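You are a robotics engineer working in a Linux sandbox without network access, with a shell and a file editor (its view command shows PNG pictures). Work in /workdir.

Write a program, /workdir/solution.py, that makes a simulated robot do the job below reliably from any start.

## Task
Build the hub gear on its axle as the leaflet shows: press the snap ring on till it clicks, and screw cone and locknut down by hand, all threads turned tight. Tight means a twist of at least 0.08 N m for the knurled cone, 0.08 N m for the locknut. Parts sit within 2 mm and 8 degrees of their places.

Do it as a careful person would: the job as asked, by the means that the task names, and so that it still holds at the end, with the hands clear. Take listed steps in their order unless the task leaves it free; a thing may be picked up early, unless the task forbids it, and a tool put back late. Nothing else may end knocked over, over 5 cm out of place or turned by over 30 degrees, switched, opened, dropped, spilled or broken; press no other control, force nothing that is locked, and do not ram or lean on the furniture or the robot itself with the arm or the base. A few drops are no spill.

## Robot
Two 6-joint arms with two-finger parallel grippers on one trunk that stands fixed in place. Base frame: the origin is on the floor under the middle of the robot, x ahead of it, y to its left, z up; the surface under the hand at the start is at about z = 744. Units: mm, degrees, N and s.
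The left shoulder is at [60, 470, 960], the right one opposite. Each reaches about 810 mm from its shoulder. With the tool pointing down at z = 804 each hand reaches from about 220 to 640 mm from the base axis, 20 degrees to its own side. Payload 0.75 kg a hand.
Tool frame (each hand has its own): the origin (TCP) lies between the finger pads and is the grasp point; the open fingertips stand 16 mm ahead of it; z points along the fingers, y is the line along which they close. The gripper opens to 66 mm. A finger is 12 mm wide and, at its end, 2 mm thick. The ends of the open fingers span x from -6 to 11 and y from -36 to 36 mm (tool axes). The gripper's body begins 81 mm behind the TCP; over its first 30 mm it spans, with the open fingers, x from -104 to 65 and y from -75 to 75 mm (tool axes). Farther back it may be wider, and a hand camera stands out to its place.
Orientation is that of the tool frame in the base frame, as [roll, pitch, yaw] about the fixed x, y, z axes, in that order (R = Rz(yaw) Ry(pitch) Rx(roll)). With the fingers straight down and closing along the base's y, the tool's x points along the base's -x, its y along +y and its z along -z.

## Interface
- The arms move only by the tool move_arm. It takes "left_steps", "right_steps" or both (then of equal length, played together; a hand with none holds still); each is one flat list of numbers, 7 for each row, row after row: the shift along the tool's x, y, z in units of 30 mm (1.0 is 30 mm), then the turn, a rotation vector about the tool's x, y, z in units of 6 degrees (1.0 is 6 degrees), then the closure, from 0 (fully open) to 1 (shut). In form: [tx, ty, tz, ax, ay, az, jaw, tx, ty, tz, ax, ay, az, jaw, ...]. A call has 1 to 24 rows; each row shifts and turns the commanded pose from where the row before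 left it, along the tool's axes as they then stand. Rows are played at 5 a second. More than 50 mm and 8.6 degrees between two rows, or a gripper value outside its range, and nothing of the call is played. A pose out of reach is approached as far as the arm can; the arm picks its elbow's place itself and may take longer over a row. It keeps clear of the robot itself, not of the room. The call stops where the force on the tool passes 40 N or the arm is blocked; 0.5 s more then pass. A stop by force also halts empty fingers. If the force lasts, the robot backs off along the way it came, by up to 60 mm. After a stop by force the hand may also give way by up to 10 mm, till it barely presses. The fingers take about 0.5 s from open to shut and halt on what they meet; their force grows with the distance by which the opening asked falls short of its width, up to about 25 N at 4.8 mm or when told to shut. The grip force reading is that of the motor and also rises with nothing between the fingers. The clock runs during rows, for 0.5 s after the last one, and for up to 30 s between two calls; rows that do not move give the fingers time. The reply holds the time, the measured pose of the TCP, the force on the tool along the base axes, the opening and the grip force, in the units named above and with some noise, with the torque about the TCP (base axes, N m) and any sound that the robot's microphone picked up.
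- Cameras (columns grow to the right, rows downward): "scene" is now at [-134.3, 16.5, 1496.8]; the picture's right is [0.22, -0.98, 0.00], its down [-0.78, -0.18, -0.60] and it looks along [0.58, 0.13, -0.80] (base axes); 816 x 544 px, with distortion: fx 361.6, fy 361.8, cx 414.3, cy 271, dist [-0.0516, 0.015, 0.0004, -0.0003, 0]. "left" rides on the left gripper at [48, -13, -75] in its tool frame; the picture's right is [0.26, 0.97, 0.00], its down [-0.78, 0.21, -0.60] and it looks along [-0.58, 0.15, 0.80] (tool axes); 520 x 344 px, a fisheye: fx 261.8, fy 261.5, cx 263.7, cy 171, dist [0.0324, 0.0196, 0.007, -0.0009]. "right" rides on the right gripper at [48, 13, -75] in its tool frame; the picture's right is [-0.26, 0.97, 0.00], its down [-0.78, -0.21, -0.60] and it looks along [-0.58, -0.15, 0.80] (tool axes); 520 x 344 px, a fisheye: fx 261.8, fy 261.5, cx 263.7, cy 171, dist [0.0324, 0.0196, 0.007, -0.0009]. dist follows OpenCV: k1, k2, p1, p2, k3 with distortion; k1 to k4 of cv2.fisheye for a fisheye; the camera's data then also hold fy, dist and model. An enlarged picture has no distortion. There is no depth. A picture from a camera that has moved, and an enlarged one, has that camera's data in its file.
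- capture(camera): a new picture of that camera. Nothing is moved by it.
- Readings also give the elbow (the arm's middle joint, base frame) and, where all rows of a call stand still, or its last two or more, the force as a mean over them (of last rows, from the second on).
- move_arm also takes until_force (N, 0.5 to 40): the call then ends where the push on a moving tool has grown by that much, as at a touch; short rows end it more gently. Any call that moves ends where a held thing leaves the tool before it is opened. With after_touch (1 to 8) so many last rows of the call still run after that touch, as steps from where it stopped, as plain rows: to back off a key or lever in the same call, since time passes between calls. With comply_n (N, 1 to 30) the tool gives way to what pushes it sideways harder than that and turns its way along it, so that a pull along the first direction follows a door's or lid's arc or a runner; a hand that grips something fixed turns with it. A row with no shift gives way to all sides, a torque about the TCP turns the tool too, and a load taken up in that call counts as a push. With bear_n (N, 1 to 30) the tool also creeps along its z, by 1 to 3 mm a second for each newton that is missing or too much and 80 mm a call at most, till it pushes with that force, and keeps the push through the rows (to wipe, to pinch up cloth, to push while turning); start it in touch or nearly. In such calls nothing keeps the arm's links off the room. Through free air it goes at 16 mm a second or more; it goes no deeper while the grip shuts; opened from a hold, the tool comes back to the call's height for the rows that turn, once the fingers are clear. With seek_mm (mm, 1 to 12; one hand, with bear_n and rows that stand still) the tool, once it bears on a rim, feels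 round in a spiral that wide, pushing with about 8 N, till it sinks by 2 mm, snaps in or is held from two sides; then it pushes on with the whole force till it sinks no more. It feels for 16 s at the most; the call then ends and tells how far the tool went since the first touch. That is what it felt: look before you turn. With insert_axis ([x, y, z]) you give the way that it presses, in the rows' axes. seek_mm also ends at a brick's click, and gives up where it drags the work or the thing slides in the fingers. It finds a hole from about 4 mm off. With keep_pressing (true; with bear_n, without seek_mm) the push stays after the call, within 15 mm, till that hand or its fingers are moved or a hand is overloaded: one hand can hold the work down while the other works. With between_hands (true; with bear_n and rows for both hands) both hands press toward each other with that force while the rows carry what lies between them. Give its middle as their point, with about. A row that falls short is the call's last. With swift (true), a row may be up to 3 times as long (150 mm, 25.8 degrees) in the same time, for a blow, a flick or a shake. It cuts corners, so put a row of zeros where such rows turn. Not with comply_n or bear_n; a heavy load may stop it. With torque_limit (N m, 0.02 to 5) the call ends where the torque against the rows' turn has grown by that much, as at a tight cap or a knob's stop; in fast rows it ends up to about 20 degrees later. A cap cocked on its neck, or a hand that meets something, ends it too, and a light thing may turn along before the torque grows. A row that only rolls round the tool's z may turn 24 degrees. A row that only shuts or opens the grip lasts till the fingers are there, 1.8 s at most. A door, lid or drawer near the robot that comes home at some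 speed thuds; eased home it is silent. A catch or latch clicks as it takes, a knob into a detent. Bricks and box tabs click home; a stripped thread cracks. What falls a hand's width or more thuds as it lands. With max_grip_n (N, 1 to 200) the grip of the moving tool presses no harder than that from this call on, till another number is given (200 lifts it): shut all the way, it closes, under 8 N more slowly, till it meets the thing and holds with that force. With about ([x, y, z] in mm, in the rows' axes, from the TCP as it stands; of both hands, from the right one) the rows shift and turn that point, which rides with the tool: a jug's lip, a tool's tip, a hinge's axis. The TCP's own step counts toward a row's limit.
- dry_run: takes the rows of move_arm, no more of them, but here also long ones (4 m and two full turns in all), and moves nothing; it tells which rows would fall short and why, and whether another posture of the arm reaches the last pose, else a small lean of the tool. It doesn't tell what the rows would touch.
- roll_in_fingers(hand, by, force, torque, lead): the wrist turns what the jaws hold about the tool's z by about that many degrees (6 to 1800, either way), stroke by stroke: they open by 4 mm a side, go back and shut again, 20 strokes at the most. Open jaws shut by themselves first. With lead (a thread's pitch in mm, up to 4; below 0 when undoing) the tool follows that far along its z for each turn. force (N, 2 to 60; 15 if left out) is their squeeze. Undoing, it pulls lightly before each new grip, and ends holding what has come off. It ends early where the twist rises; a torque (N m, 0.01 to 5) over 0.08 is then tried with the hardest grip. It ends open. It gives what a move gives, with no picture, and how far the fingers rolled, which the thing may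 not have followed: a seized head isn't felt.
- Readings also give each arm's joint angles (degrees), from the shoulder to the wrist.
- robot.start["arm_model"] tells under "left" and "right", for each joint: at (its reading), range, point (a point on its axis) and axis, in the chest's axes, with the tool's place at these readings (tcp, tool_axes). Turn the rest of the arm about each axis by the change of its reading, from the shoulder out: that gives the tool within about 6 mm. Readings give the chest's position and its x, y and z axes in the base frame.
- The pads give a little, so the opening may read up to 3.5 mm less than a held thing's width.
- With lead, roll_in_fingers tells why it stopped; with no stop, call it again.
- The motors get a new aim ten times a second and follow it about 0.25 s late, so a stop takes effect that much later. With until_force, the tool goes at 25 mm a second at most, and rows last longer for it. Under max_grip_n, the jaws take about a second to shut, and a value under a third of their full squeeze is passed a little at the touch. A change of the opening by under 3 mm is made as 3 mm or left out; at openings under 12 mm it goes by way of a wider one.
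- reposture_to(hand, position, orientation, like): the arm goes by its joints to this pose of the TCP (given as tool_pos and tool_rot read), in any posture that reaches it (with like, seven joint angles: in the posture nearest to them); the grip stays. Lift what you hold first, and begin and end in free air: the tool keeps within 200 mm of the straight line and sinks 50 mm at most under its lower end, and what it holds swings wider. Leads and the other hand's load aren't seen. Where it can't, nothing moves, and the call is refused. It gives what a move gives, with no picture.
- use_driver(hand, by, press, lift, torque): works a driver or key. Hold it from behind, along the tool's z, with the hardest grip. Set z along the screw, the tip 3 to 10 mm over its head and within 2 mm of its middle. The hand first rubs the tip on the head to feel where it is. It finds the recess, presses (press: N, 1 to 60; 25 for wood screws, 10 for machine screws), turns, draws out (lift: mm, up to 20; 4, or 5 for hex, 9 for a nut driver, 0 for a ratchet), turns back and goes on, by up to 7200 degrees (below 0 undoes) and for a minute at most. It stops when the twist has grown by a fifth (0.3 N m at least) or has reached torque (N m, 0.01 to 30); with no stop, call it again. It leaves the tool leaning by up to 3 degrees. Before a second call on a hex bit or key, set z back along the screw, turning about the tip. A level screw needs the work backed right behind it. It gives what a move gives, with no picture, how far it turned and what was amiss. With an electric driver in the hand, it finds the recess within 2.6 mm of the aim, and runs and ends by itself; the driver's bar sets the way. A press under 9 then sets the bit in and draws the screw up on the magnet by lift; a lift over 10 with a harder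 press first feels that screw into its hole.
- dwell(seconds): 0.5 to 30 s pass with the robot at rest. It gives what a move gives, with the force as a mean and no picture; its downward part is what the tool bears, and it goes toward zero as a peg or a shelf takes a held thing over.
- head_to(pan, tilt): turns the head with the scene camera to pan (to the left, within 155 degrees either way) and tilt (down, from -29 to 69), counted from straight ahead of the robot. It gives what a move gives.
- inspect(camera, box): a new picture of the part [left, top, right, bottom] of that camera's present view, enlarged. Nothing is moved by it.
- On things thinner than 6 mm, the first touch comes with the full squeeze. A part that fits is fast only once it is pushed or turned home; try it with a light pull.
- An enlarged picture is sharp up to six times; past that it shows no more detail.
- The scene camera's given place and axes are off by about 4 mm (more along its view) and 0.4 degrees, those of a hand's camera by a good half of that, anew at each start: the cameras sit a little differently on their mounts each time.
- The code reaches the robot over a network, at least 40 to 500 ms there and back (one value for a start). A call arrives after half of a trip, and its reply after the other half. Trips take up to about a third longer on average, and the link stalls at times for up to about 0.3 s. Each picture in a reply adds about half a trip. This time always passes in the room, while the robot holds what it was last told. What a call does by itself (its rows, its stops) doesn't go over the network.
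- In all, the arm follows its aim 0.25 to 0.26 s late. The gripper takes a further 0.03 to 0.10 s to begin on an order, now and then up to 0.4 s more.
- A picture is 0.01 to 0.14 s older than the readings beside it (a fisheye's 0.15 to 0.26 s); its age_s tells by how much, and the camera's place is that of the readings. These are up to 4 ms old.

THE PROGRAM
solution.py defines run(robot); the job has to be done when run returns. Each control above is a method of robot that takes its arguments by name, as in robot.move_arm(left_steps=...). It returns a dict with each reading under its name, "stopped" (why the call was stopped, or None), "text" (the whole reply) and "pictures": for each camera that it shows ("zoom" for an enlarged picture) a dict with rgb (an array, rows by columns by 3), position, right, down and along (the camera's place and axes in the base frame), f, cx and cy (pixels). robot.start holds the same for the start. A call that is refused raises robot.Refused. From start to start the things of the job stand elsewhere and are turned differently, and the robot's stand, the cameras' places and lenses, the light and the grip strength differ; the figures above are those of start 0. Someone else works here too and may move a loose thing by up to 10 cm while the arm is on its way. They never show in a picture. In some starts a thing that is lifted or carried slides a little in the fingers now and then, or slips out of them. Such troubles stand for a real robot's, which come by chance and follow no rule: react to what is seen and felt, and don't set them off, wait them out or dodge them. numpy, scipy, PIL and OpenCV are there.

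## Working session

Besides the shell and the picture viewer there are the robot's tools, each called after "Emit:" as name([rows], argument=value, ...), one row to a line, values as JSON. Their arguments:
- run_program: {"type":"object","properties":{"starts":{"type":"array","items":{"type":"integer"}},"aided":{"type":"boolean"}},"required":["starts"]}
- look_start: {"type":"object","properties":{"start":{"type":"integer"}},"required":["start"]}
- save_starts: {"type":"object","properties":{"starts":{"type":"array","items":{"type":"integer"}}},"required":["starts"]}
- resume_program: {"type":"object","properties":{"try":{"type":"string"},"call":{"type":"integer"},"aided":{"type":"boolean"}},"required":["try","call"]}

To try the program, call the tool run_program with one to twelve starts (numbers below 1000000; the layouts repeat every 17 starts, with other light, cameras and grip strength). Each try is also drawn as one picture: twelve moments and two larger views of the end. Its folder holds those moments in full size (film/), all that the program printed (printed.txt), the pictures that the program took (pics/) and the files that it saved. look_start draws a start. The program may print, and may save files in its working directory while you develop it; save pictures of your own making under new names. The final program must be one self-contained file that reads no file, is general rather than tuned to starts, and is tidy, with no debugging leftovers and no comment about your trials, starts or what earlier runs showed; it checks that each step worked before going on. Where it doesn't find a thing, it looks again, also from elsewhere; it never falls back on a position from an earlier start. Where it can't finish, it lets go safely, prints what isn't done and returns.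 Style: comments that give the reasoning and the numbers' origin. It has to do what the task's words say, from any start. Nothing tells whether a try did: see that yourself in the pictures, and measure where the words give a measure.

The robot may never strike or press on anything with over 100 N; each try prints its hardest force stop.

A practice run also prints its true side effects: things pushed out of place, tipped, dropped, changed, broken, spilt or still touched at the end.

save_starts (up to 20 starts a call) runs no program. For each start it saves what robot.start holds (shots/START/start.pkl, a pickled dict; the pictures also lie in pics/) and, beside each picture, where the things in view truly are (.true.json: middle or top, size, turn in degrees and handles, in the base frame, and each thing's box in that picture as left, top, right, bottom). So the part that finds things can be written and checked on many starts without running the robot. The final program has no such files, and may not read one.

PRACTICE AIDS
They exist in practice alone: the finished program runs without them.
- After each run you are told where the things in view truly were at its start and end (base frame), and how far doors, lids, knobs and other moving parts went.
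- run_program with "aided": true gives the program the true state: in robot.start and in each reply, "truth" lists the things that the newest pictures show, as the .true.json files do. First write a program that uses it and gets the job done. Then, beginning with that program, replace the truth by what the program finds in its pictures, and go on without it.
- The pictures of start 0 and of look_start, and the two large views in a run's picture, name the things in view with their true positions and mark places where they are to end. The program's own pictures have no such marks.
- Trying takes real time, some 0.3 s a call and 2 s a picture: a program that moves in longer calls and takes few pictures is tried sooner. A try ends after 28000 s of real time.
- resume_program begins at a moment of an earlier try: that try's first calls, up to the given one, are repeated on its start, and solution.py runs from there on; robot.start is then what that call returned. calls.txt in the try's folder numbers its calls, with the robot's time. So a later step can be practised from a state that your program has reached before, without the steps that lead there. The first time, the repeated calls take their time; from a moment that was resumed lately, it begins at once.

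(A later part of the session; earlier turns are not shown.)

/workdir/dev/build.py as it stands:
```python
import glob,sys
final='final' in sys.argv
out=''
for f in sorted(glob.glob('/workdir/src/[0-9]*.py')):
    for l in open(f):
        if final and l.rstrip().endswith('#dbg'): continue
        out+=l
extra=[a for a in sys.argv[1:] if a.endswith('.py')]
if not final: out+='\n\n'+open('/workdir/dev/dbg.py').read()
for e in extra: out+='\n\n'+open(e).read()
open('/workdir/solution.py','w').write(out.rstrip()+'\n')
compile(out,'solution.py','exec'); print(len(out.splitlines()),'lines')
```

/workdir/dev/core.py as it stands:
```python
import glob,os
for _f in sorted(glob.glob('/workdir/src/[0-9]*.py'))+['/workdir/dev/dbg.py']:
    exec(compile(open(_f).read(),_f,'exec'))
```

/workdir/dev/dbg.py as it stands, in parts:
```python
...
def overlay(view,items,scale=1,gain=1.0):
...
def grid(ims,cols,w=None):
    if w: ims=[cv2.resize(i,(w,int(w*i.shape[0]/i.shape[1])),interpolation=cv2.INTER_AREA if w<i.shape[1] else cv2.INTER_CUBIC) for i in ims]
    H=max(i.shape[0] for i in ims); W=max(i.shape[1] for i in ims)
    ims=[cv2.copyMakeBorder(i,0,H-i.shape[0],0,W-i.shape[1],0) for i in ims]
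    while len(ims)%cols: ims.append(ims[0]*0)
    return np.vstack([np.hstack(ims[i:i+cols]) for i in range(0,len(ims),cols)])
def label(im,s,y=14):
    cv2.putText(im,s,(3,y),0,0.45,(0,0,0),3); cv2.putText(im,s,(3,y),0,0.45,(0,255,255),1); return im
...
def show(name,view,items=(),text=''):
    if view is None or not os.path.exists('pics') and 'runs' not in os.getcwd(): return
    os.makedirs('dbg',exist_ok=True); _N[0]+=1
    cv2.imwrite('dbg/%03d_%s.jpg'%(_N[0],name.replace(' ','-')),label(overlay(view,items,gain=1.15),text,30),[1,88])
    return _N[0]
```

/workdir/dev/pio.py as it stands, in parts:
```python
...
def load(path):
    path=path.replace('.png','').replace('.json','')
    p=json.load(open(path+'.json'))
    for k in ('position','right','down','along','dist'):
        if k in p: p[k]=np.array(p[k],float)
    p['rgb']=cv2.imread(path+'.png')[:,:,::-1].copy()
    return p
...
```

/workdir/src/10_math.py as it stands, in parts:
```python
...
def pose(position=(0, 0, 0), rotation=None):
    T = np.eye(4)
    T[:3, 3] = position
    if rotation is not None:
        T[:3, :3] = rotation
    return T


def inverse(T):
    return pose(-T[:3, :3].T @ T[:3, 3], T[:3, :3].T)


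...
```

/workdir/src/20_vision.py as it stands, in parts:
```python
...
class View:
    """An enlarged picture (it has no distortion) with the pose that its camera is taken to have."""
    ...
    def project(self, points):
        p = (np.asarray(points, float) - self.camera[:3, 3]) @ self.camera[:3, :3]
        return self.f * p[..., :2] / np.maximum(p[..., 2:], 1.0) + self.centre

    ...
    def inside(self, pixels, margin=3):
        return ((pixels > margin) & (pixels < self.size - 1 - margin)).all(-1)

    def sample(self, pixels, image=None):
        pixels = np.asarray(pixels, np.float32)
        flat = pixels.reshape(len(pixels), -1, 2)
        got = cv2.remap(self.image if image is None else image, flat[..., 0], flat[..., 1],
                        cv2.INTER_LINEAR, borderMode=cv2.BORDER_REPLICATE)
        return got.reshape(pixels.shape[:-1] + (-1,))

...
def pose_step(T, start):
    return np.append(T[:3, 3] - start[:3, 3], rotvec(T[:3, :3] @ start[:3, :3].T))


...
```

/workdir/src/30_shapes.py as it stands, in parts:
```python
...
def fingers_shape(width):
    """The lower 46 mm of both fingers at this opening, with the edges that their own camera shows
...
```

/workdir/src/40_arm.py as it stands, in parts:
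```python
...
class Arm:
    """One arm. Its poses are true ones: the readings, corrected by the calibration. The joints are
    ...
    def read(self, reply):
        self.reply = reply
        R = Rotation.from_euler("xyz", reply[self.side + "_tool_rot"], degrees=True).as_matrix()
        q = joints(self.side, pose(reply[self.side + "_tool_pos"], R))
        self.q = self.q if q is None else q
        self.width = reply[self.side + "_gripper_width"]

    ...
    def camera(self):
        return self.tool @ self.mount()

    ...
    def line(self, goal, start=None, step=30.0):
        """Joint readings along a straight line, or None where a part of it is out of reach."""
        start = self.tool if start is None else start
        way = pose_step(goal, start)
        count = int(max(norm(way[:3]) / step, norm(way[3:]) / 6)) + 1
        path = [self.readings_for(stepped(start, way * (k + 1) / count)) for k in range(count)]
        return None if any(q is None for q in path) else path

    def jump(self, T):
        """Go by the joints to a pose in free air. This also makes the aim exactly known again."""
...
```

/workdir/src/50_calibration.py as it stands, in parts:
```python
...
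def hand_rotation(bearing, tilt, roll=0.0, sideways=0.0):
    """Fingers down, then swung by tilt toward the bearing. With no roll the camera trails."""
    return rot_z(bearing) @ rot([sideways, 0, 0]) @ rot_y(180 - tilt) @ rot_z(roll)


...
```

View /workdir/m0.png

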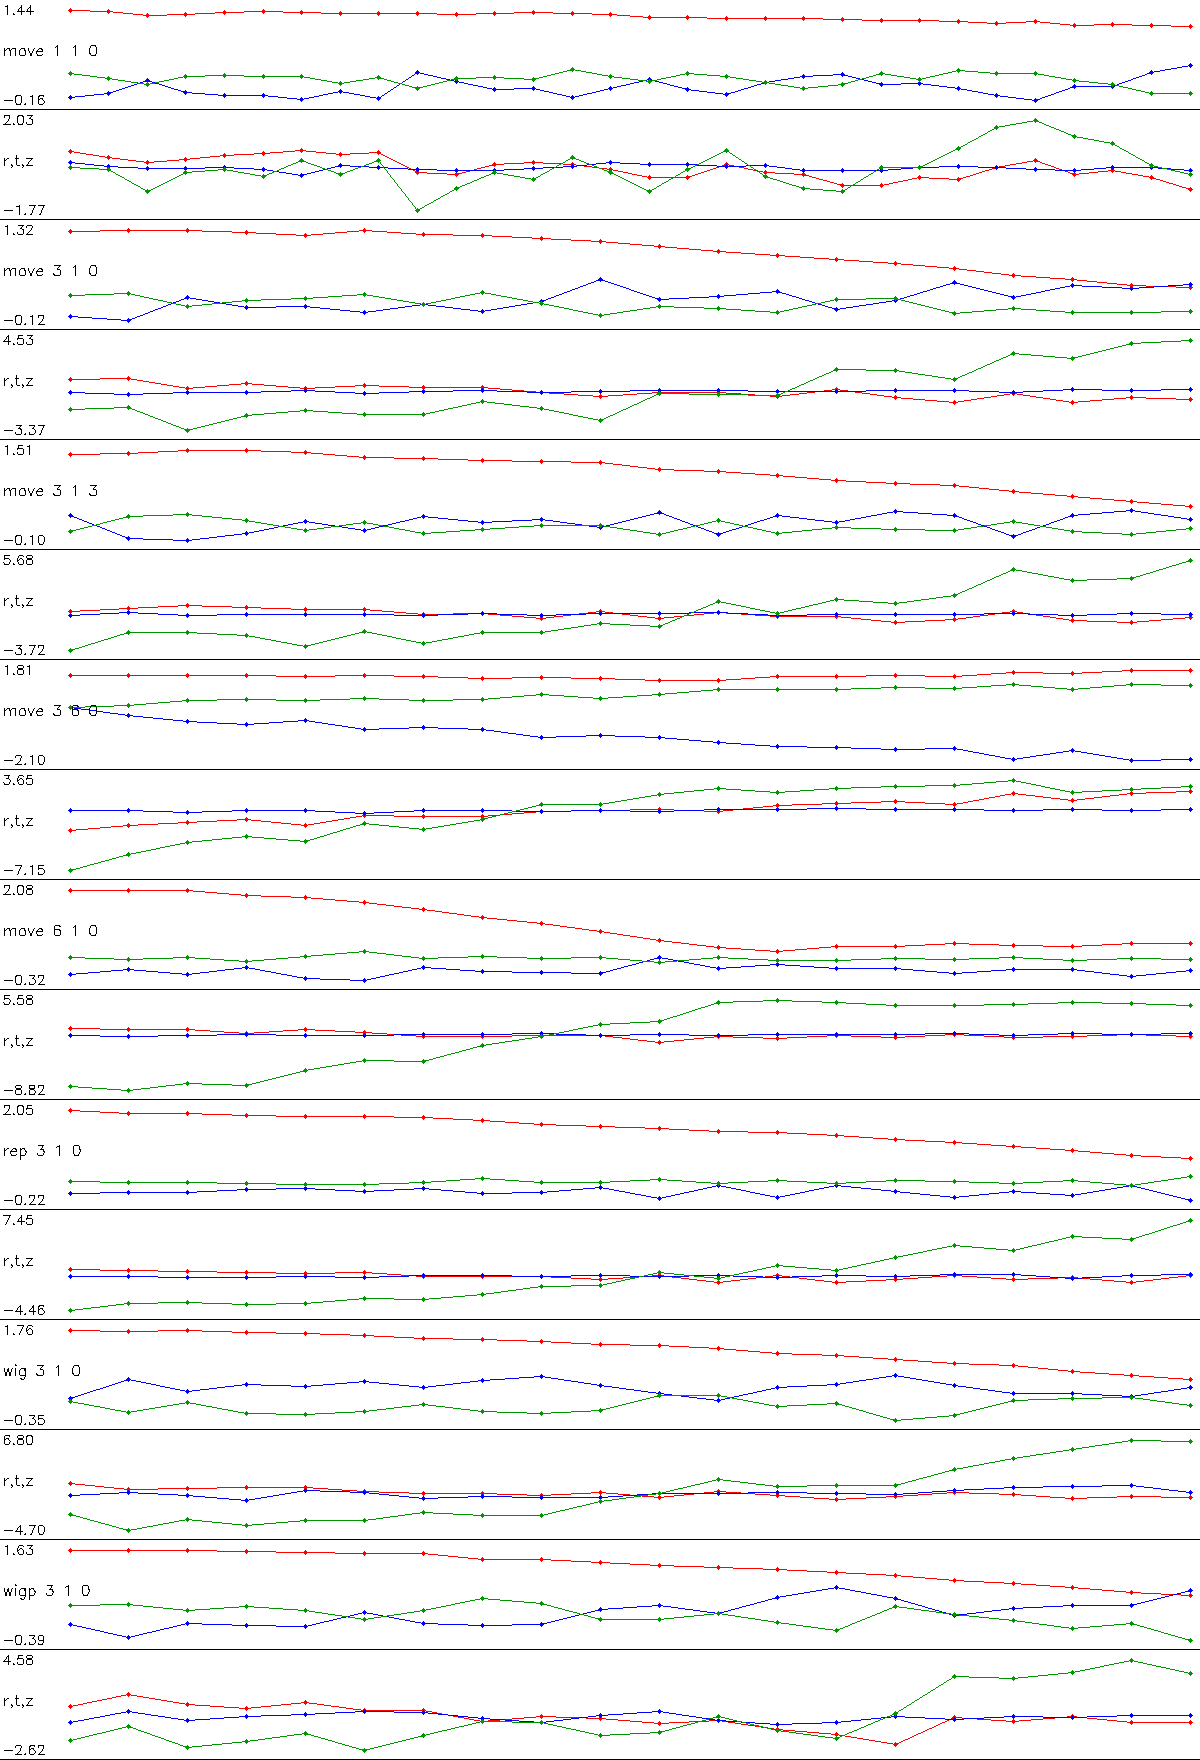

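```bash
cd /workdir; cat > dev/x2.py <<'E'
PARK={'left':pose([330,400,1011],hand_rotation(0,0)),'right':pose([330,-400,1011],hand_rotation(0,0))}
def run(robot):
    L,R=[Arm(robot,s) for s in ('left','right')]
    R.jump(PARK['right'])
    T0=pose([400,60,990],hand_rotation(-50,0))
    def rp(T):
        L.read(robot.reposture_to(hand='left',position=T[:3,3].tolist(),orientation=Rotation.from_matrix(T[:3,:3]).as_euler('xyz',degrees=True).tolist()))
    def mv(rows): L.read(robot.move_arm(left_steps=[float(v) for r in rows for v in r]))
    for ax,vals,unit_ in ((1,(0.0012,0.0022,0.004,0.006,0.0125),30),(5,(0.0022,0.004,0.007,0.0105,0.022),6)):
      for other in (0,1):
        for v in vals:
            rp(T0); row=[0]*7; row[ax]=0.3; mv([row,[0]*7,[0]*7]); A=L.tool
            for k in range(3):
                rows=[]
                for i in range(24):
                    row=[0]*7; row[ax]=v; row[2]=other*0.03*(1 if i%2 else -1); rows.append(row)
                mv(rows)
            mv([[0]*7]*2)
            e=pose_step(inverse(A)@L.tool,np.eye(4)); print(ax,other,v,'asked/row %.4f got/row %.4f'%(v*unit_,e[ax]/72),e)
E
python3 dev/build.py dev/x2.py
```

```text
902 lines
```

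Emit:
run_program(starts=[0], aided=true)

```text
start 0: the program ran to its end; ended at 385 s after 121 calls; force stops 0; side effects: none; picture: runs/012_start0/film.png
truly, at the start (base frame, mm): ball cage middle [253.0, 239.0, 747.0], turned -91.0 degrees; ball cage middle [238.0, 179.0, 747.0], turned -112.0 degrees; planet carrier middle [360.0, 188.0, 753.0], turned -90.0 degrees; planet pin middle [277.0, -48.0, 754.0], turned -105.0 degrees; planet gear middle [222.0, 102.0, 753.0], turned -90.0 degrees; planet pin middle [360.0, -78.0, 754.0], turned -37.0 degrees; planet gear middle [238.0, 68.0, 749.0], turned -84.0 degrees; planet pin middle [361.0, 133.0, 754.0], turned 157.0 degrees; planet gear middle [236.0, -52.0, 749.0], turned -104.0 degrees; gear ring middle [452.0, 230.0, 755.0], turned -98.0 degrees; pawl middle [327.0, 36.0, 750.0], turned 143.0 degrees; pawl middle [331.0, -78.0, 750.0], turned -73.0 degrees; bronze clutch middle [286.0, 95.0, 752.0], turned -105.0 degrees; ball ring middle [477.0, 79.0, 753.0], turned -89.0 degrees; sprocket driver middle [369.0, -22.0, 755.0], turned -86.0 degrees; dust ring middle [442.0, -95.0, 753.0], turned -90.0 degrees
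truly, at the end (base frame, mm): ball cage middle [253.0, 239.0, 747.0], turned -91.0 degrees; ball cage middle [238.0, 179.0, 747.0], turned -112.0 degrees; planet carrier middle [360.0, 188.0, 753.0], turned -90.0 degrees; planet pin middle [277.0, -48.0, 754.0], turned -105.0 degrees; planet gear middle [222.0, 102.0, 753.0], turned -90.0 degrees; planet pin middle [360.0, -78.0, 754.0], turned -37.0 degrees; planet gear middle [238.0, 68.0, 749.0], turned -84.0 degrees; planet pin middle [361.0, 133.0, 754.0], turned 157.0 degrees; planet gear middle [236.0, -52.0, 749.0], turned -104.0 degrees; gear ring middle [452.0, 230.0, 755.0], turned -98.0 degrees; pawl middle [327.0, 36.0, 750.0], turned 143.0 degrees; pawl middle [331.0, -78.0, 750.0], turned -73.0 degrees; bronze clutch middle [286.0, 95.0, 752.0], turned -105.0 degrees; ball ring middle [477.0, 79.0, 753.0], turned -89.0 degrees; sprocket driver middle [369.0, -22.0, 755.0], turned -86.0 degrees; dust ring middle [442.0, -95.0, 753.0], turned -90.0 degrees
1 0 0.0012 asked/row 0.0360 got/row 0.0099 [-0.87  0.71  0.48  0.   -0.1  -0.  ]
1 0 0.0022 asked/row 0.0660 got/row 0.0878 [-0.88  6.32 -0.02 -0.   -0.1   0.1 ]
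1 0 0.004 asked/row 0.1200 got/row 0.0907 [-0.02  6.53  0.6  -0.    0.1   0.1 ]
1 0 0.006 asked/row 0.1800 got/row 0.1901 [ 0.1  13.69  0.23  0.1  -0.    0.1 ]
1 0 0.0125 asked/row 0.3750 got/row 0.3961 [ 0.96 28.52 -0.03  0.1  -0.    0.1 ]
1 1 0.0012 asked/row 0.0360 got/row 0.0094 [0.34 0.68 0.21 0.   0.1  0.  ]
1 1 0.0022 asked/row 0.0660 got/row 0.0858 [0.8  6.17 0.73 0.1  0.2  0.1 ]
1 1 0.004 asked/row 0.1200 got/row 0.0873 [-0.44  6.29 -0.5   0.1  -0.1   0.1 ]
1 1 0.006 asked/row 0.1800 got/row 0.1947 [ 0.38 14.02 -0.17  0.1  -0.1  -0.  ]
1 1 0.0125 asked/row 0.3750 got/row 0.3937 [ 1.41 28.34 -1.72  0.1   0.1   0.1 ]
5 0 0.0022 asked/row 0.0132 got/row 0.0042 [0.28 0.11 0.71 0.09 0.   0.3 ]
5 0 0.004 asked/row 0.0240 got/row 0.0180 [ 0.18 -0.09  1.    0.07  0.2   1.3 ]
5 0 0.007 asked/row 0.0420 got/row 0.0389 [-1.6   0.18  1.75  0.12 -0.4   2.8 ]
5 0 0.0105 asked/row 0.0630 got/row 0.0527 [ 1.25  0.85 -0.27 -0.21  0.4   3.8 ]
5 0 0.022 asked/row 0.1320 got/row 0.1291 [-0.41 -0.17  1.09  0.09 -0.17  9.3 ]
5 1 0.0022 asked/row 0.0132 got/row 0.0097 [-0.4  -0.37 -2.21  0.18 -0.1   0.7 ]
5 1 0.004 asked/row 0.0240 got/row 0.0194 [-0.59 -0.79  2.28  0.06 -0.2   1.4 ]
5 1 0.007 asked/row 0.0420 got/row 0.0458 [-0.76 -0.62 -0.72  0.21 -0.2   3.3 ]
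5 1 0.0105 asked/row 0.0630 got/row 0.0555 [-1.12  0.49 -0.94 -0.12 -0.29  4.  ]
5 1 0.022 asked/row 0.1320 got/row 0.1291 [-1.41 -0.34  0.45  0.01 -0.36  9.3 ]
```

```bash
cd /workdir
cat > /tmp/t.py <<'E'
import sys; sys.path.insert(0,'dev')
from core import *
LOG,views=pickle.load(open('runs/010_start0/log.pkl','rb'))
def mk(v):
    rgb,f,c,cam,tool,w=v
    return View(dict(rgb=rgb,f=f,cx=c[0],cy=c[1]),inverse(tool)@cam),w
ims=[]
for v in views[::2]:
    V,w=mk(v); im=overlay(V,[(fingers_shape(w),np.eye(4))],gain=1.5); ims.append(label(im,str(V.camera[:3,3])))
cv2.imwrite('m0.png',grid(ims,3))
E
python3 /tmp/t.py
```

```text
(no output)
```

View /workdir/m0.png

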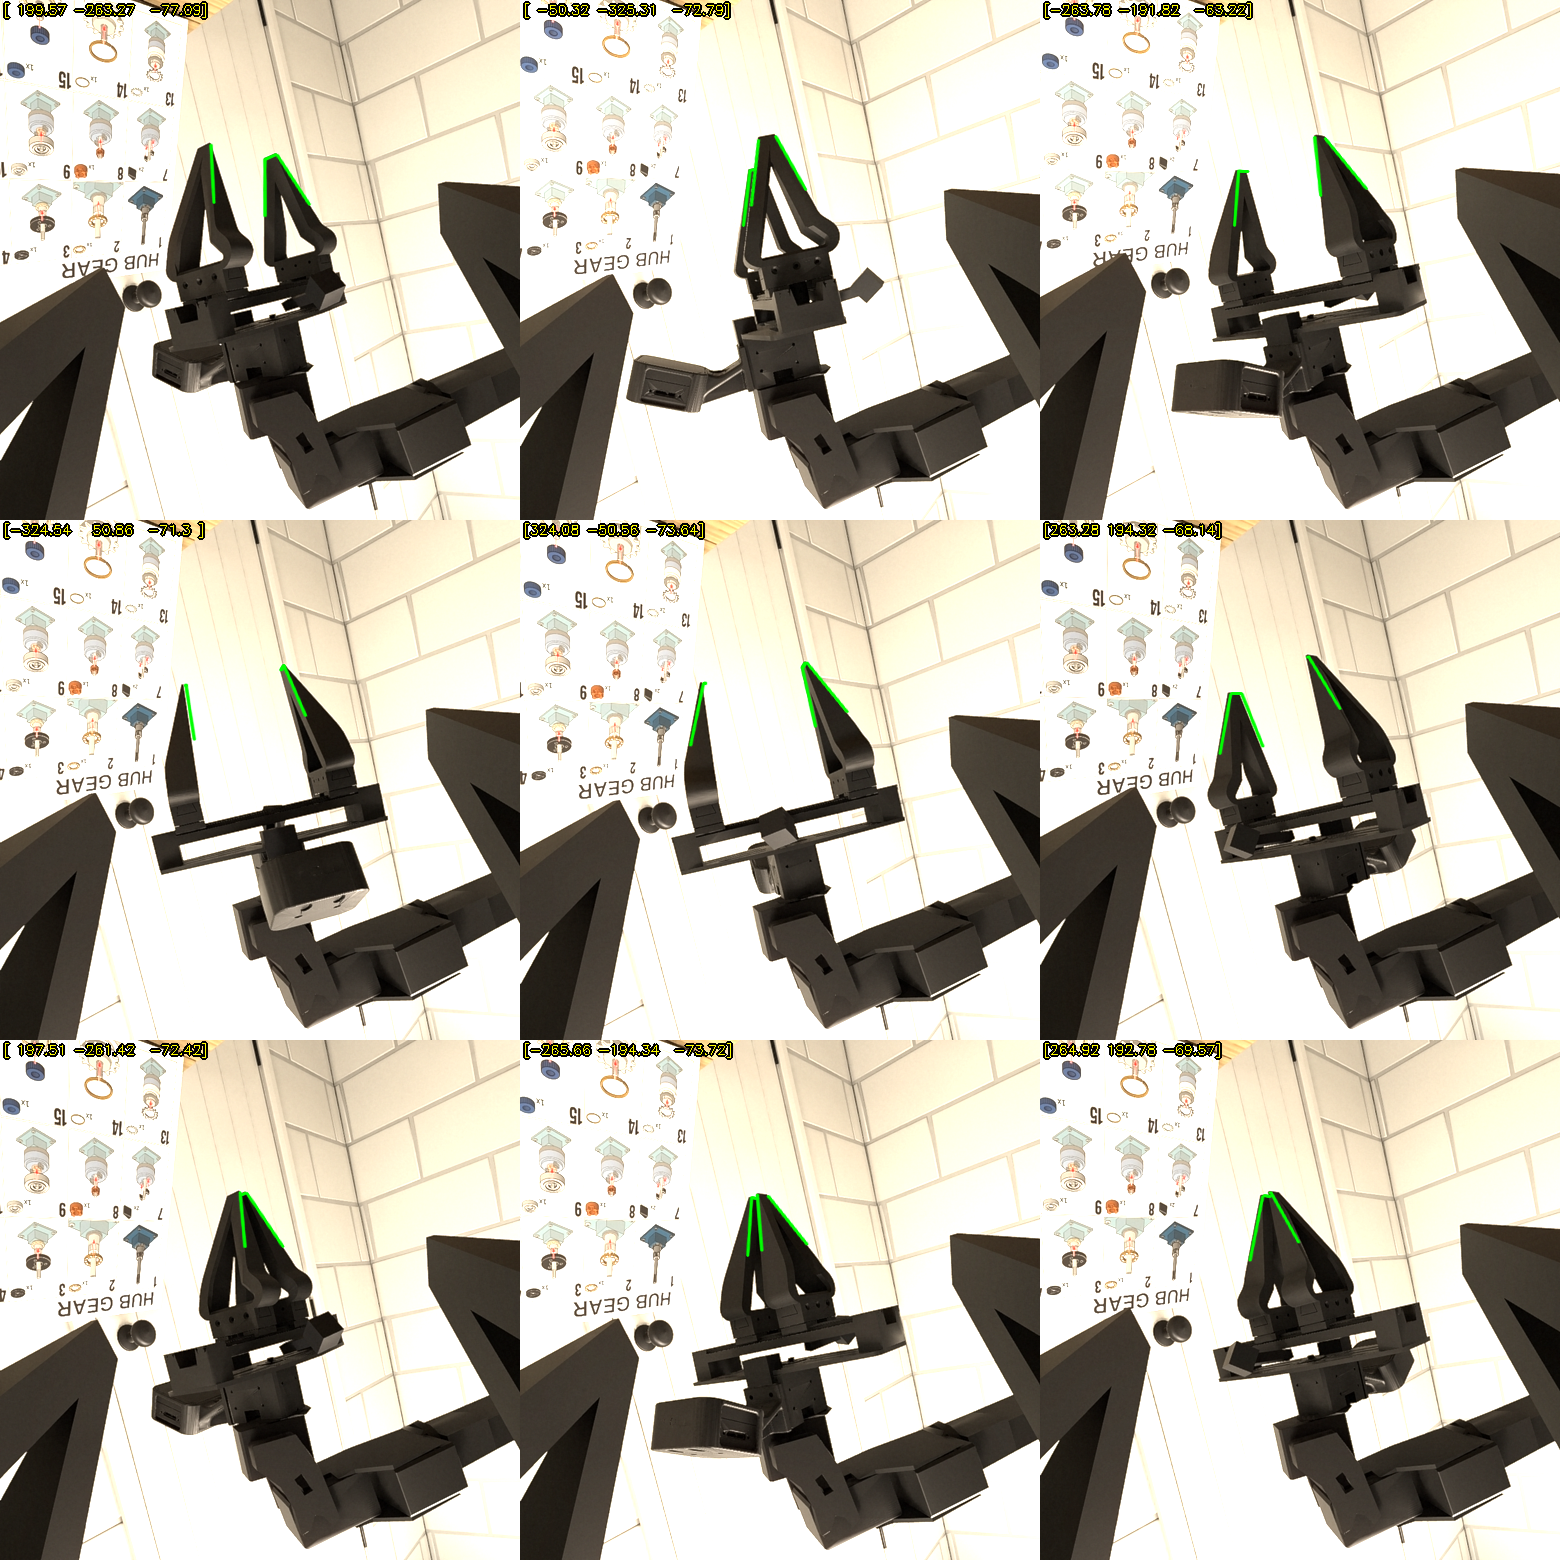

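```bash
cd /workdir; cat > /tmp/t.py <<'E'
import sys; sys.path.insert(0,'dev')
from core import *
LOG,views=pickle.load(open('runs/010_start0/log.pkl','rb'))
def mk(v):
    rgb,f,c,cam,tool,w=v
    return View(dict(rgb=rgb,f=f,cx=c[0],cy=c[1]),inverse(tool)@cam),w
xs=np.arange(-130,80.,1); ys=np.arange(-85,85.,1); X,Y=np.meshgrid(xs,ys)
ims=[]
for z in (15,10,0,-10,-20,-30,-40,-48,-55,-60,-65,-70,-75,-80,-85,-90,-100,-110,-120,-130,-140,-150,-160,-175):
    P=np.stack([X,Y,0*X+z],-1); occ=np.ones(X.shape,bool)
    for v in views[:12]:
        V,w=mk(v); px=V.project(P); ins=V.inside(px,1); g=V.sample(px,V.rgb).mean(-1)
        occ&=(g<105)|~ins
    o=occ&(Y>20) if z>-80 else occ
    if o.any(): print(z,'x',X[o].min(),X[o].max(),'y',Y[o].min(),Y[o].max(), '| other', (X[occ&(Y<-20)].min(),X[occ&(Y<-20)].max(),Y[occ&(Y<-20)].min(),Y[occ&(Y<-20)].max()) if z>-80 and (occ&(Y<-20)).any() else '')
    im=np.where(occ[...,None],60,255).astype(np.uint8).repeat(3,2); im=cv2.resize(im,None,fx=1.5,fy=1.5,interpolation=0)
    for k in range(-120,80,20): cv2.line(im,(int((k+130)*1.5),0),(int((k+130)*1.5),400),(0,0,255) if k==0 else (200,200,200))
    for k in range(-80,81,20): cv2.line(im,(0,int((k+85)*1.5)),(400,int((k+85)*1.5)),(0,0,255) if k==0 else (200,200,200))
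    ims.append(label(im,str(z)))
cv2.imwrite('m0.png',grid(ims,6))
E
python3 /tmp/t.py | sed 's/np.float64//g'
```

```text
15 x 0.0 5.0 y 35.0 36.0 | other ((1.0), (7.0), (-36.0), (-35.0))
10 x -5.0 9.0 y 35.0 38.0 | other ((-4.0), (9.0), (-39.0), (-35.0))
0 x -9.0 11.0 y 36.0 43.0 | other ((-8.0), (12.0), (-43.0), (-36.0))
-10 x -12.0 13.0 y 37.0 48.0 | other ((-15.0), (15.0), (-48.0), (-37.0))
-20 x -16.0 16.0 y 38.0 53.0 | other ((-19.0), (18.0), (-53.0), (-38.0))
-30 x -20.0 18.0 y 38.0 57.0 | other ((-23.0), (20.0), (-58.0), (-39.0))
-40 x -124.0 23.0 y 39.0 76.0 | other ((-27.0), (26.0), (-60.0), (-40.0))
-48 x -130.0 32.0 y 40.0 84.0 | other ((-30.0), (30.0), (-61.0), (-41.0))
-55 x -130.0 30.0 y 41.0 84.0 | other ((-130.0), (26.0), (-85.0), (-41.0))
-60 x -130.0 24.0 y 41.0 84.0 | other ((-129.0), (21.0), (-85.0), (-42.0))
-65 x -130.0 24.0 y 41.0 84.0 | other ((-129.0), (21.0), (-85.0), (-42.0))
-70 x -130.0 23.0 y 42.0 84.0 | other ((-130.0), (21.0), (-61.0), (-42.0))
-75 x -130.0 72.0 y 21.0 84.0 | other ((-130.0), (55.0), (-85.0), (-21.0))
-80 x -130.0 62.0 y -85.0 77.0 | other 
-85 x -130.0 73.0 y -85.0 77.0 | other 
-90 x -130.0 55.0 y -85.0 77.0 | other 
-100 x -130.0 21.0 y -85.0 26.0 | other 
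-110 x -128.0 13.0 y -30.0 26.0 | other 
-120 x -108.0 13.0 y -28.0 30.0 | other 
-130 x -81.0 18.0 y -21.0 27.0 | other 
-140 x -27.0 13.0 y -29.0 13.0 | other 
-150 x -32.0 10.0 y -12.0 13.0 | other 
-160 x -36.0 13.0 y -33.0 13.0 | other 
-175 x -21.0 65.0 y -21.0 34.0 | other 
```

View /workdir/m0.png

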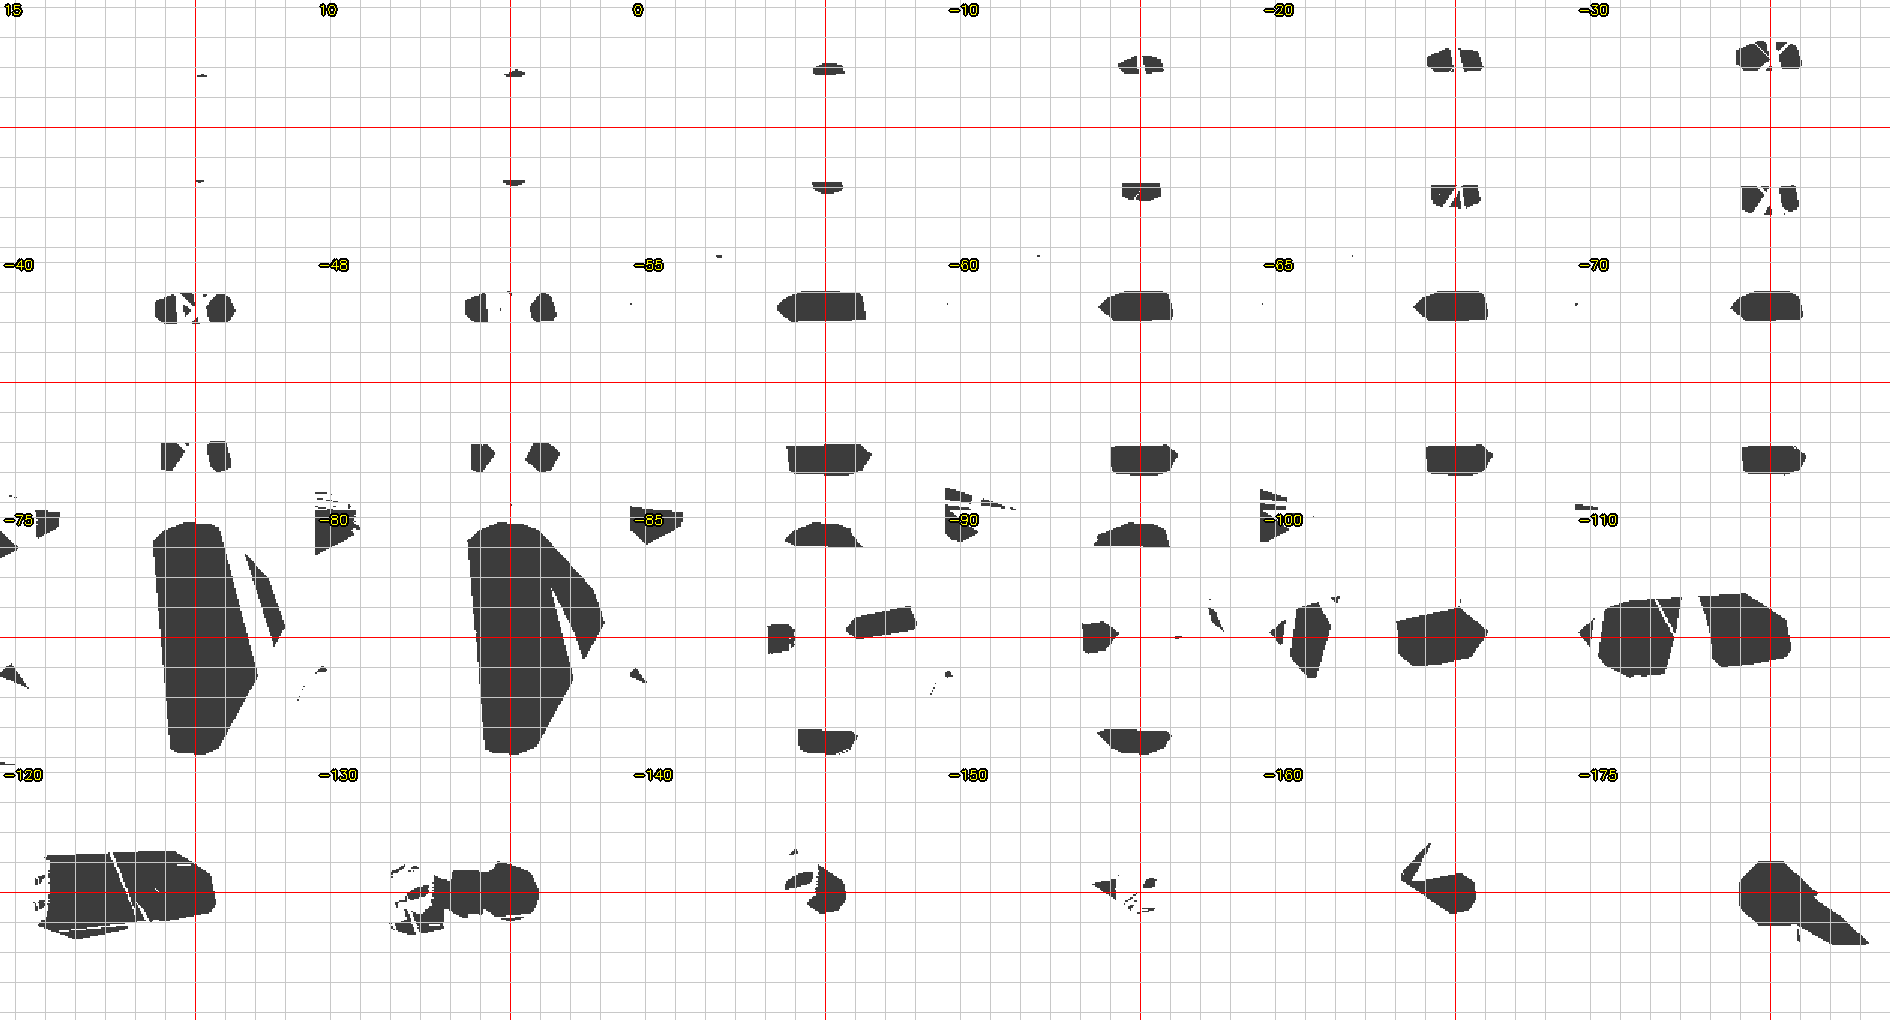

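```bash
cd /workdir; cat > /tmp/t.py <<'E'
import sys; sys.path.insert(0,'dev')
from core import *
LOG,views=pickle.load(open('runs/010_start0/log.pkl','rb'))
def mk(v):
    rgb,f,c,cam,tool,w=v
    return View(dict(rgb=rgb,f=f,cx=c[0],cy=c[1]),inverse(tool)@cam),w
ims=[]
def ortho(V,O,a,b,half,n=800,gr=5):
    t=(np.arange(n)-(n-1)/2)*2*half/n; A,B=np.meshgrid(t,t)
    px=V.project(np.array(O)+A[...,None]*np.array(a)+B[...,None]*np.array(b))
    im=(255*(V.sample(px,V.rgb)[:,:,::-1]/255)**.6).astype(np.uint8).copy()
    for k in np.arange(-(half//gr)*gr,half+.01,gr):
        u=int(round(k*n/2/half+(n-1)/2)); ov=im.copy(); c=(0,0,255) if k==0 else (0,255,0)
        cv2.line(ov,(u,0),(u,n),c); cv2.line(ov,(0,u),(n,u),c); im=cv2.addWeighted(im,.7,ov,.3,0)
    return im
V,w=mk(views[7]); ims.append(label(ortho(V,[0,0,-10],[0,1,0],[0,0,1],50),'yz from -x, centre z=-10, w %.1f'%w))
V,w=mk(views[3]); ims.append(label(ortho(V,[0,-36,-10],[1,0,0],[0,0,1],50),'xz at y=-36'))
cv2.imwrite('m0.png',grid(ims,2))
E
python3 /tmp/t.py
```

```text
(no output)
```

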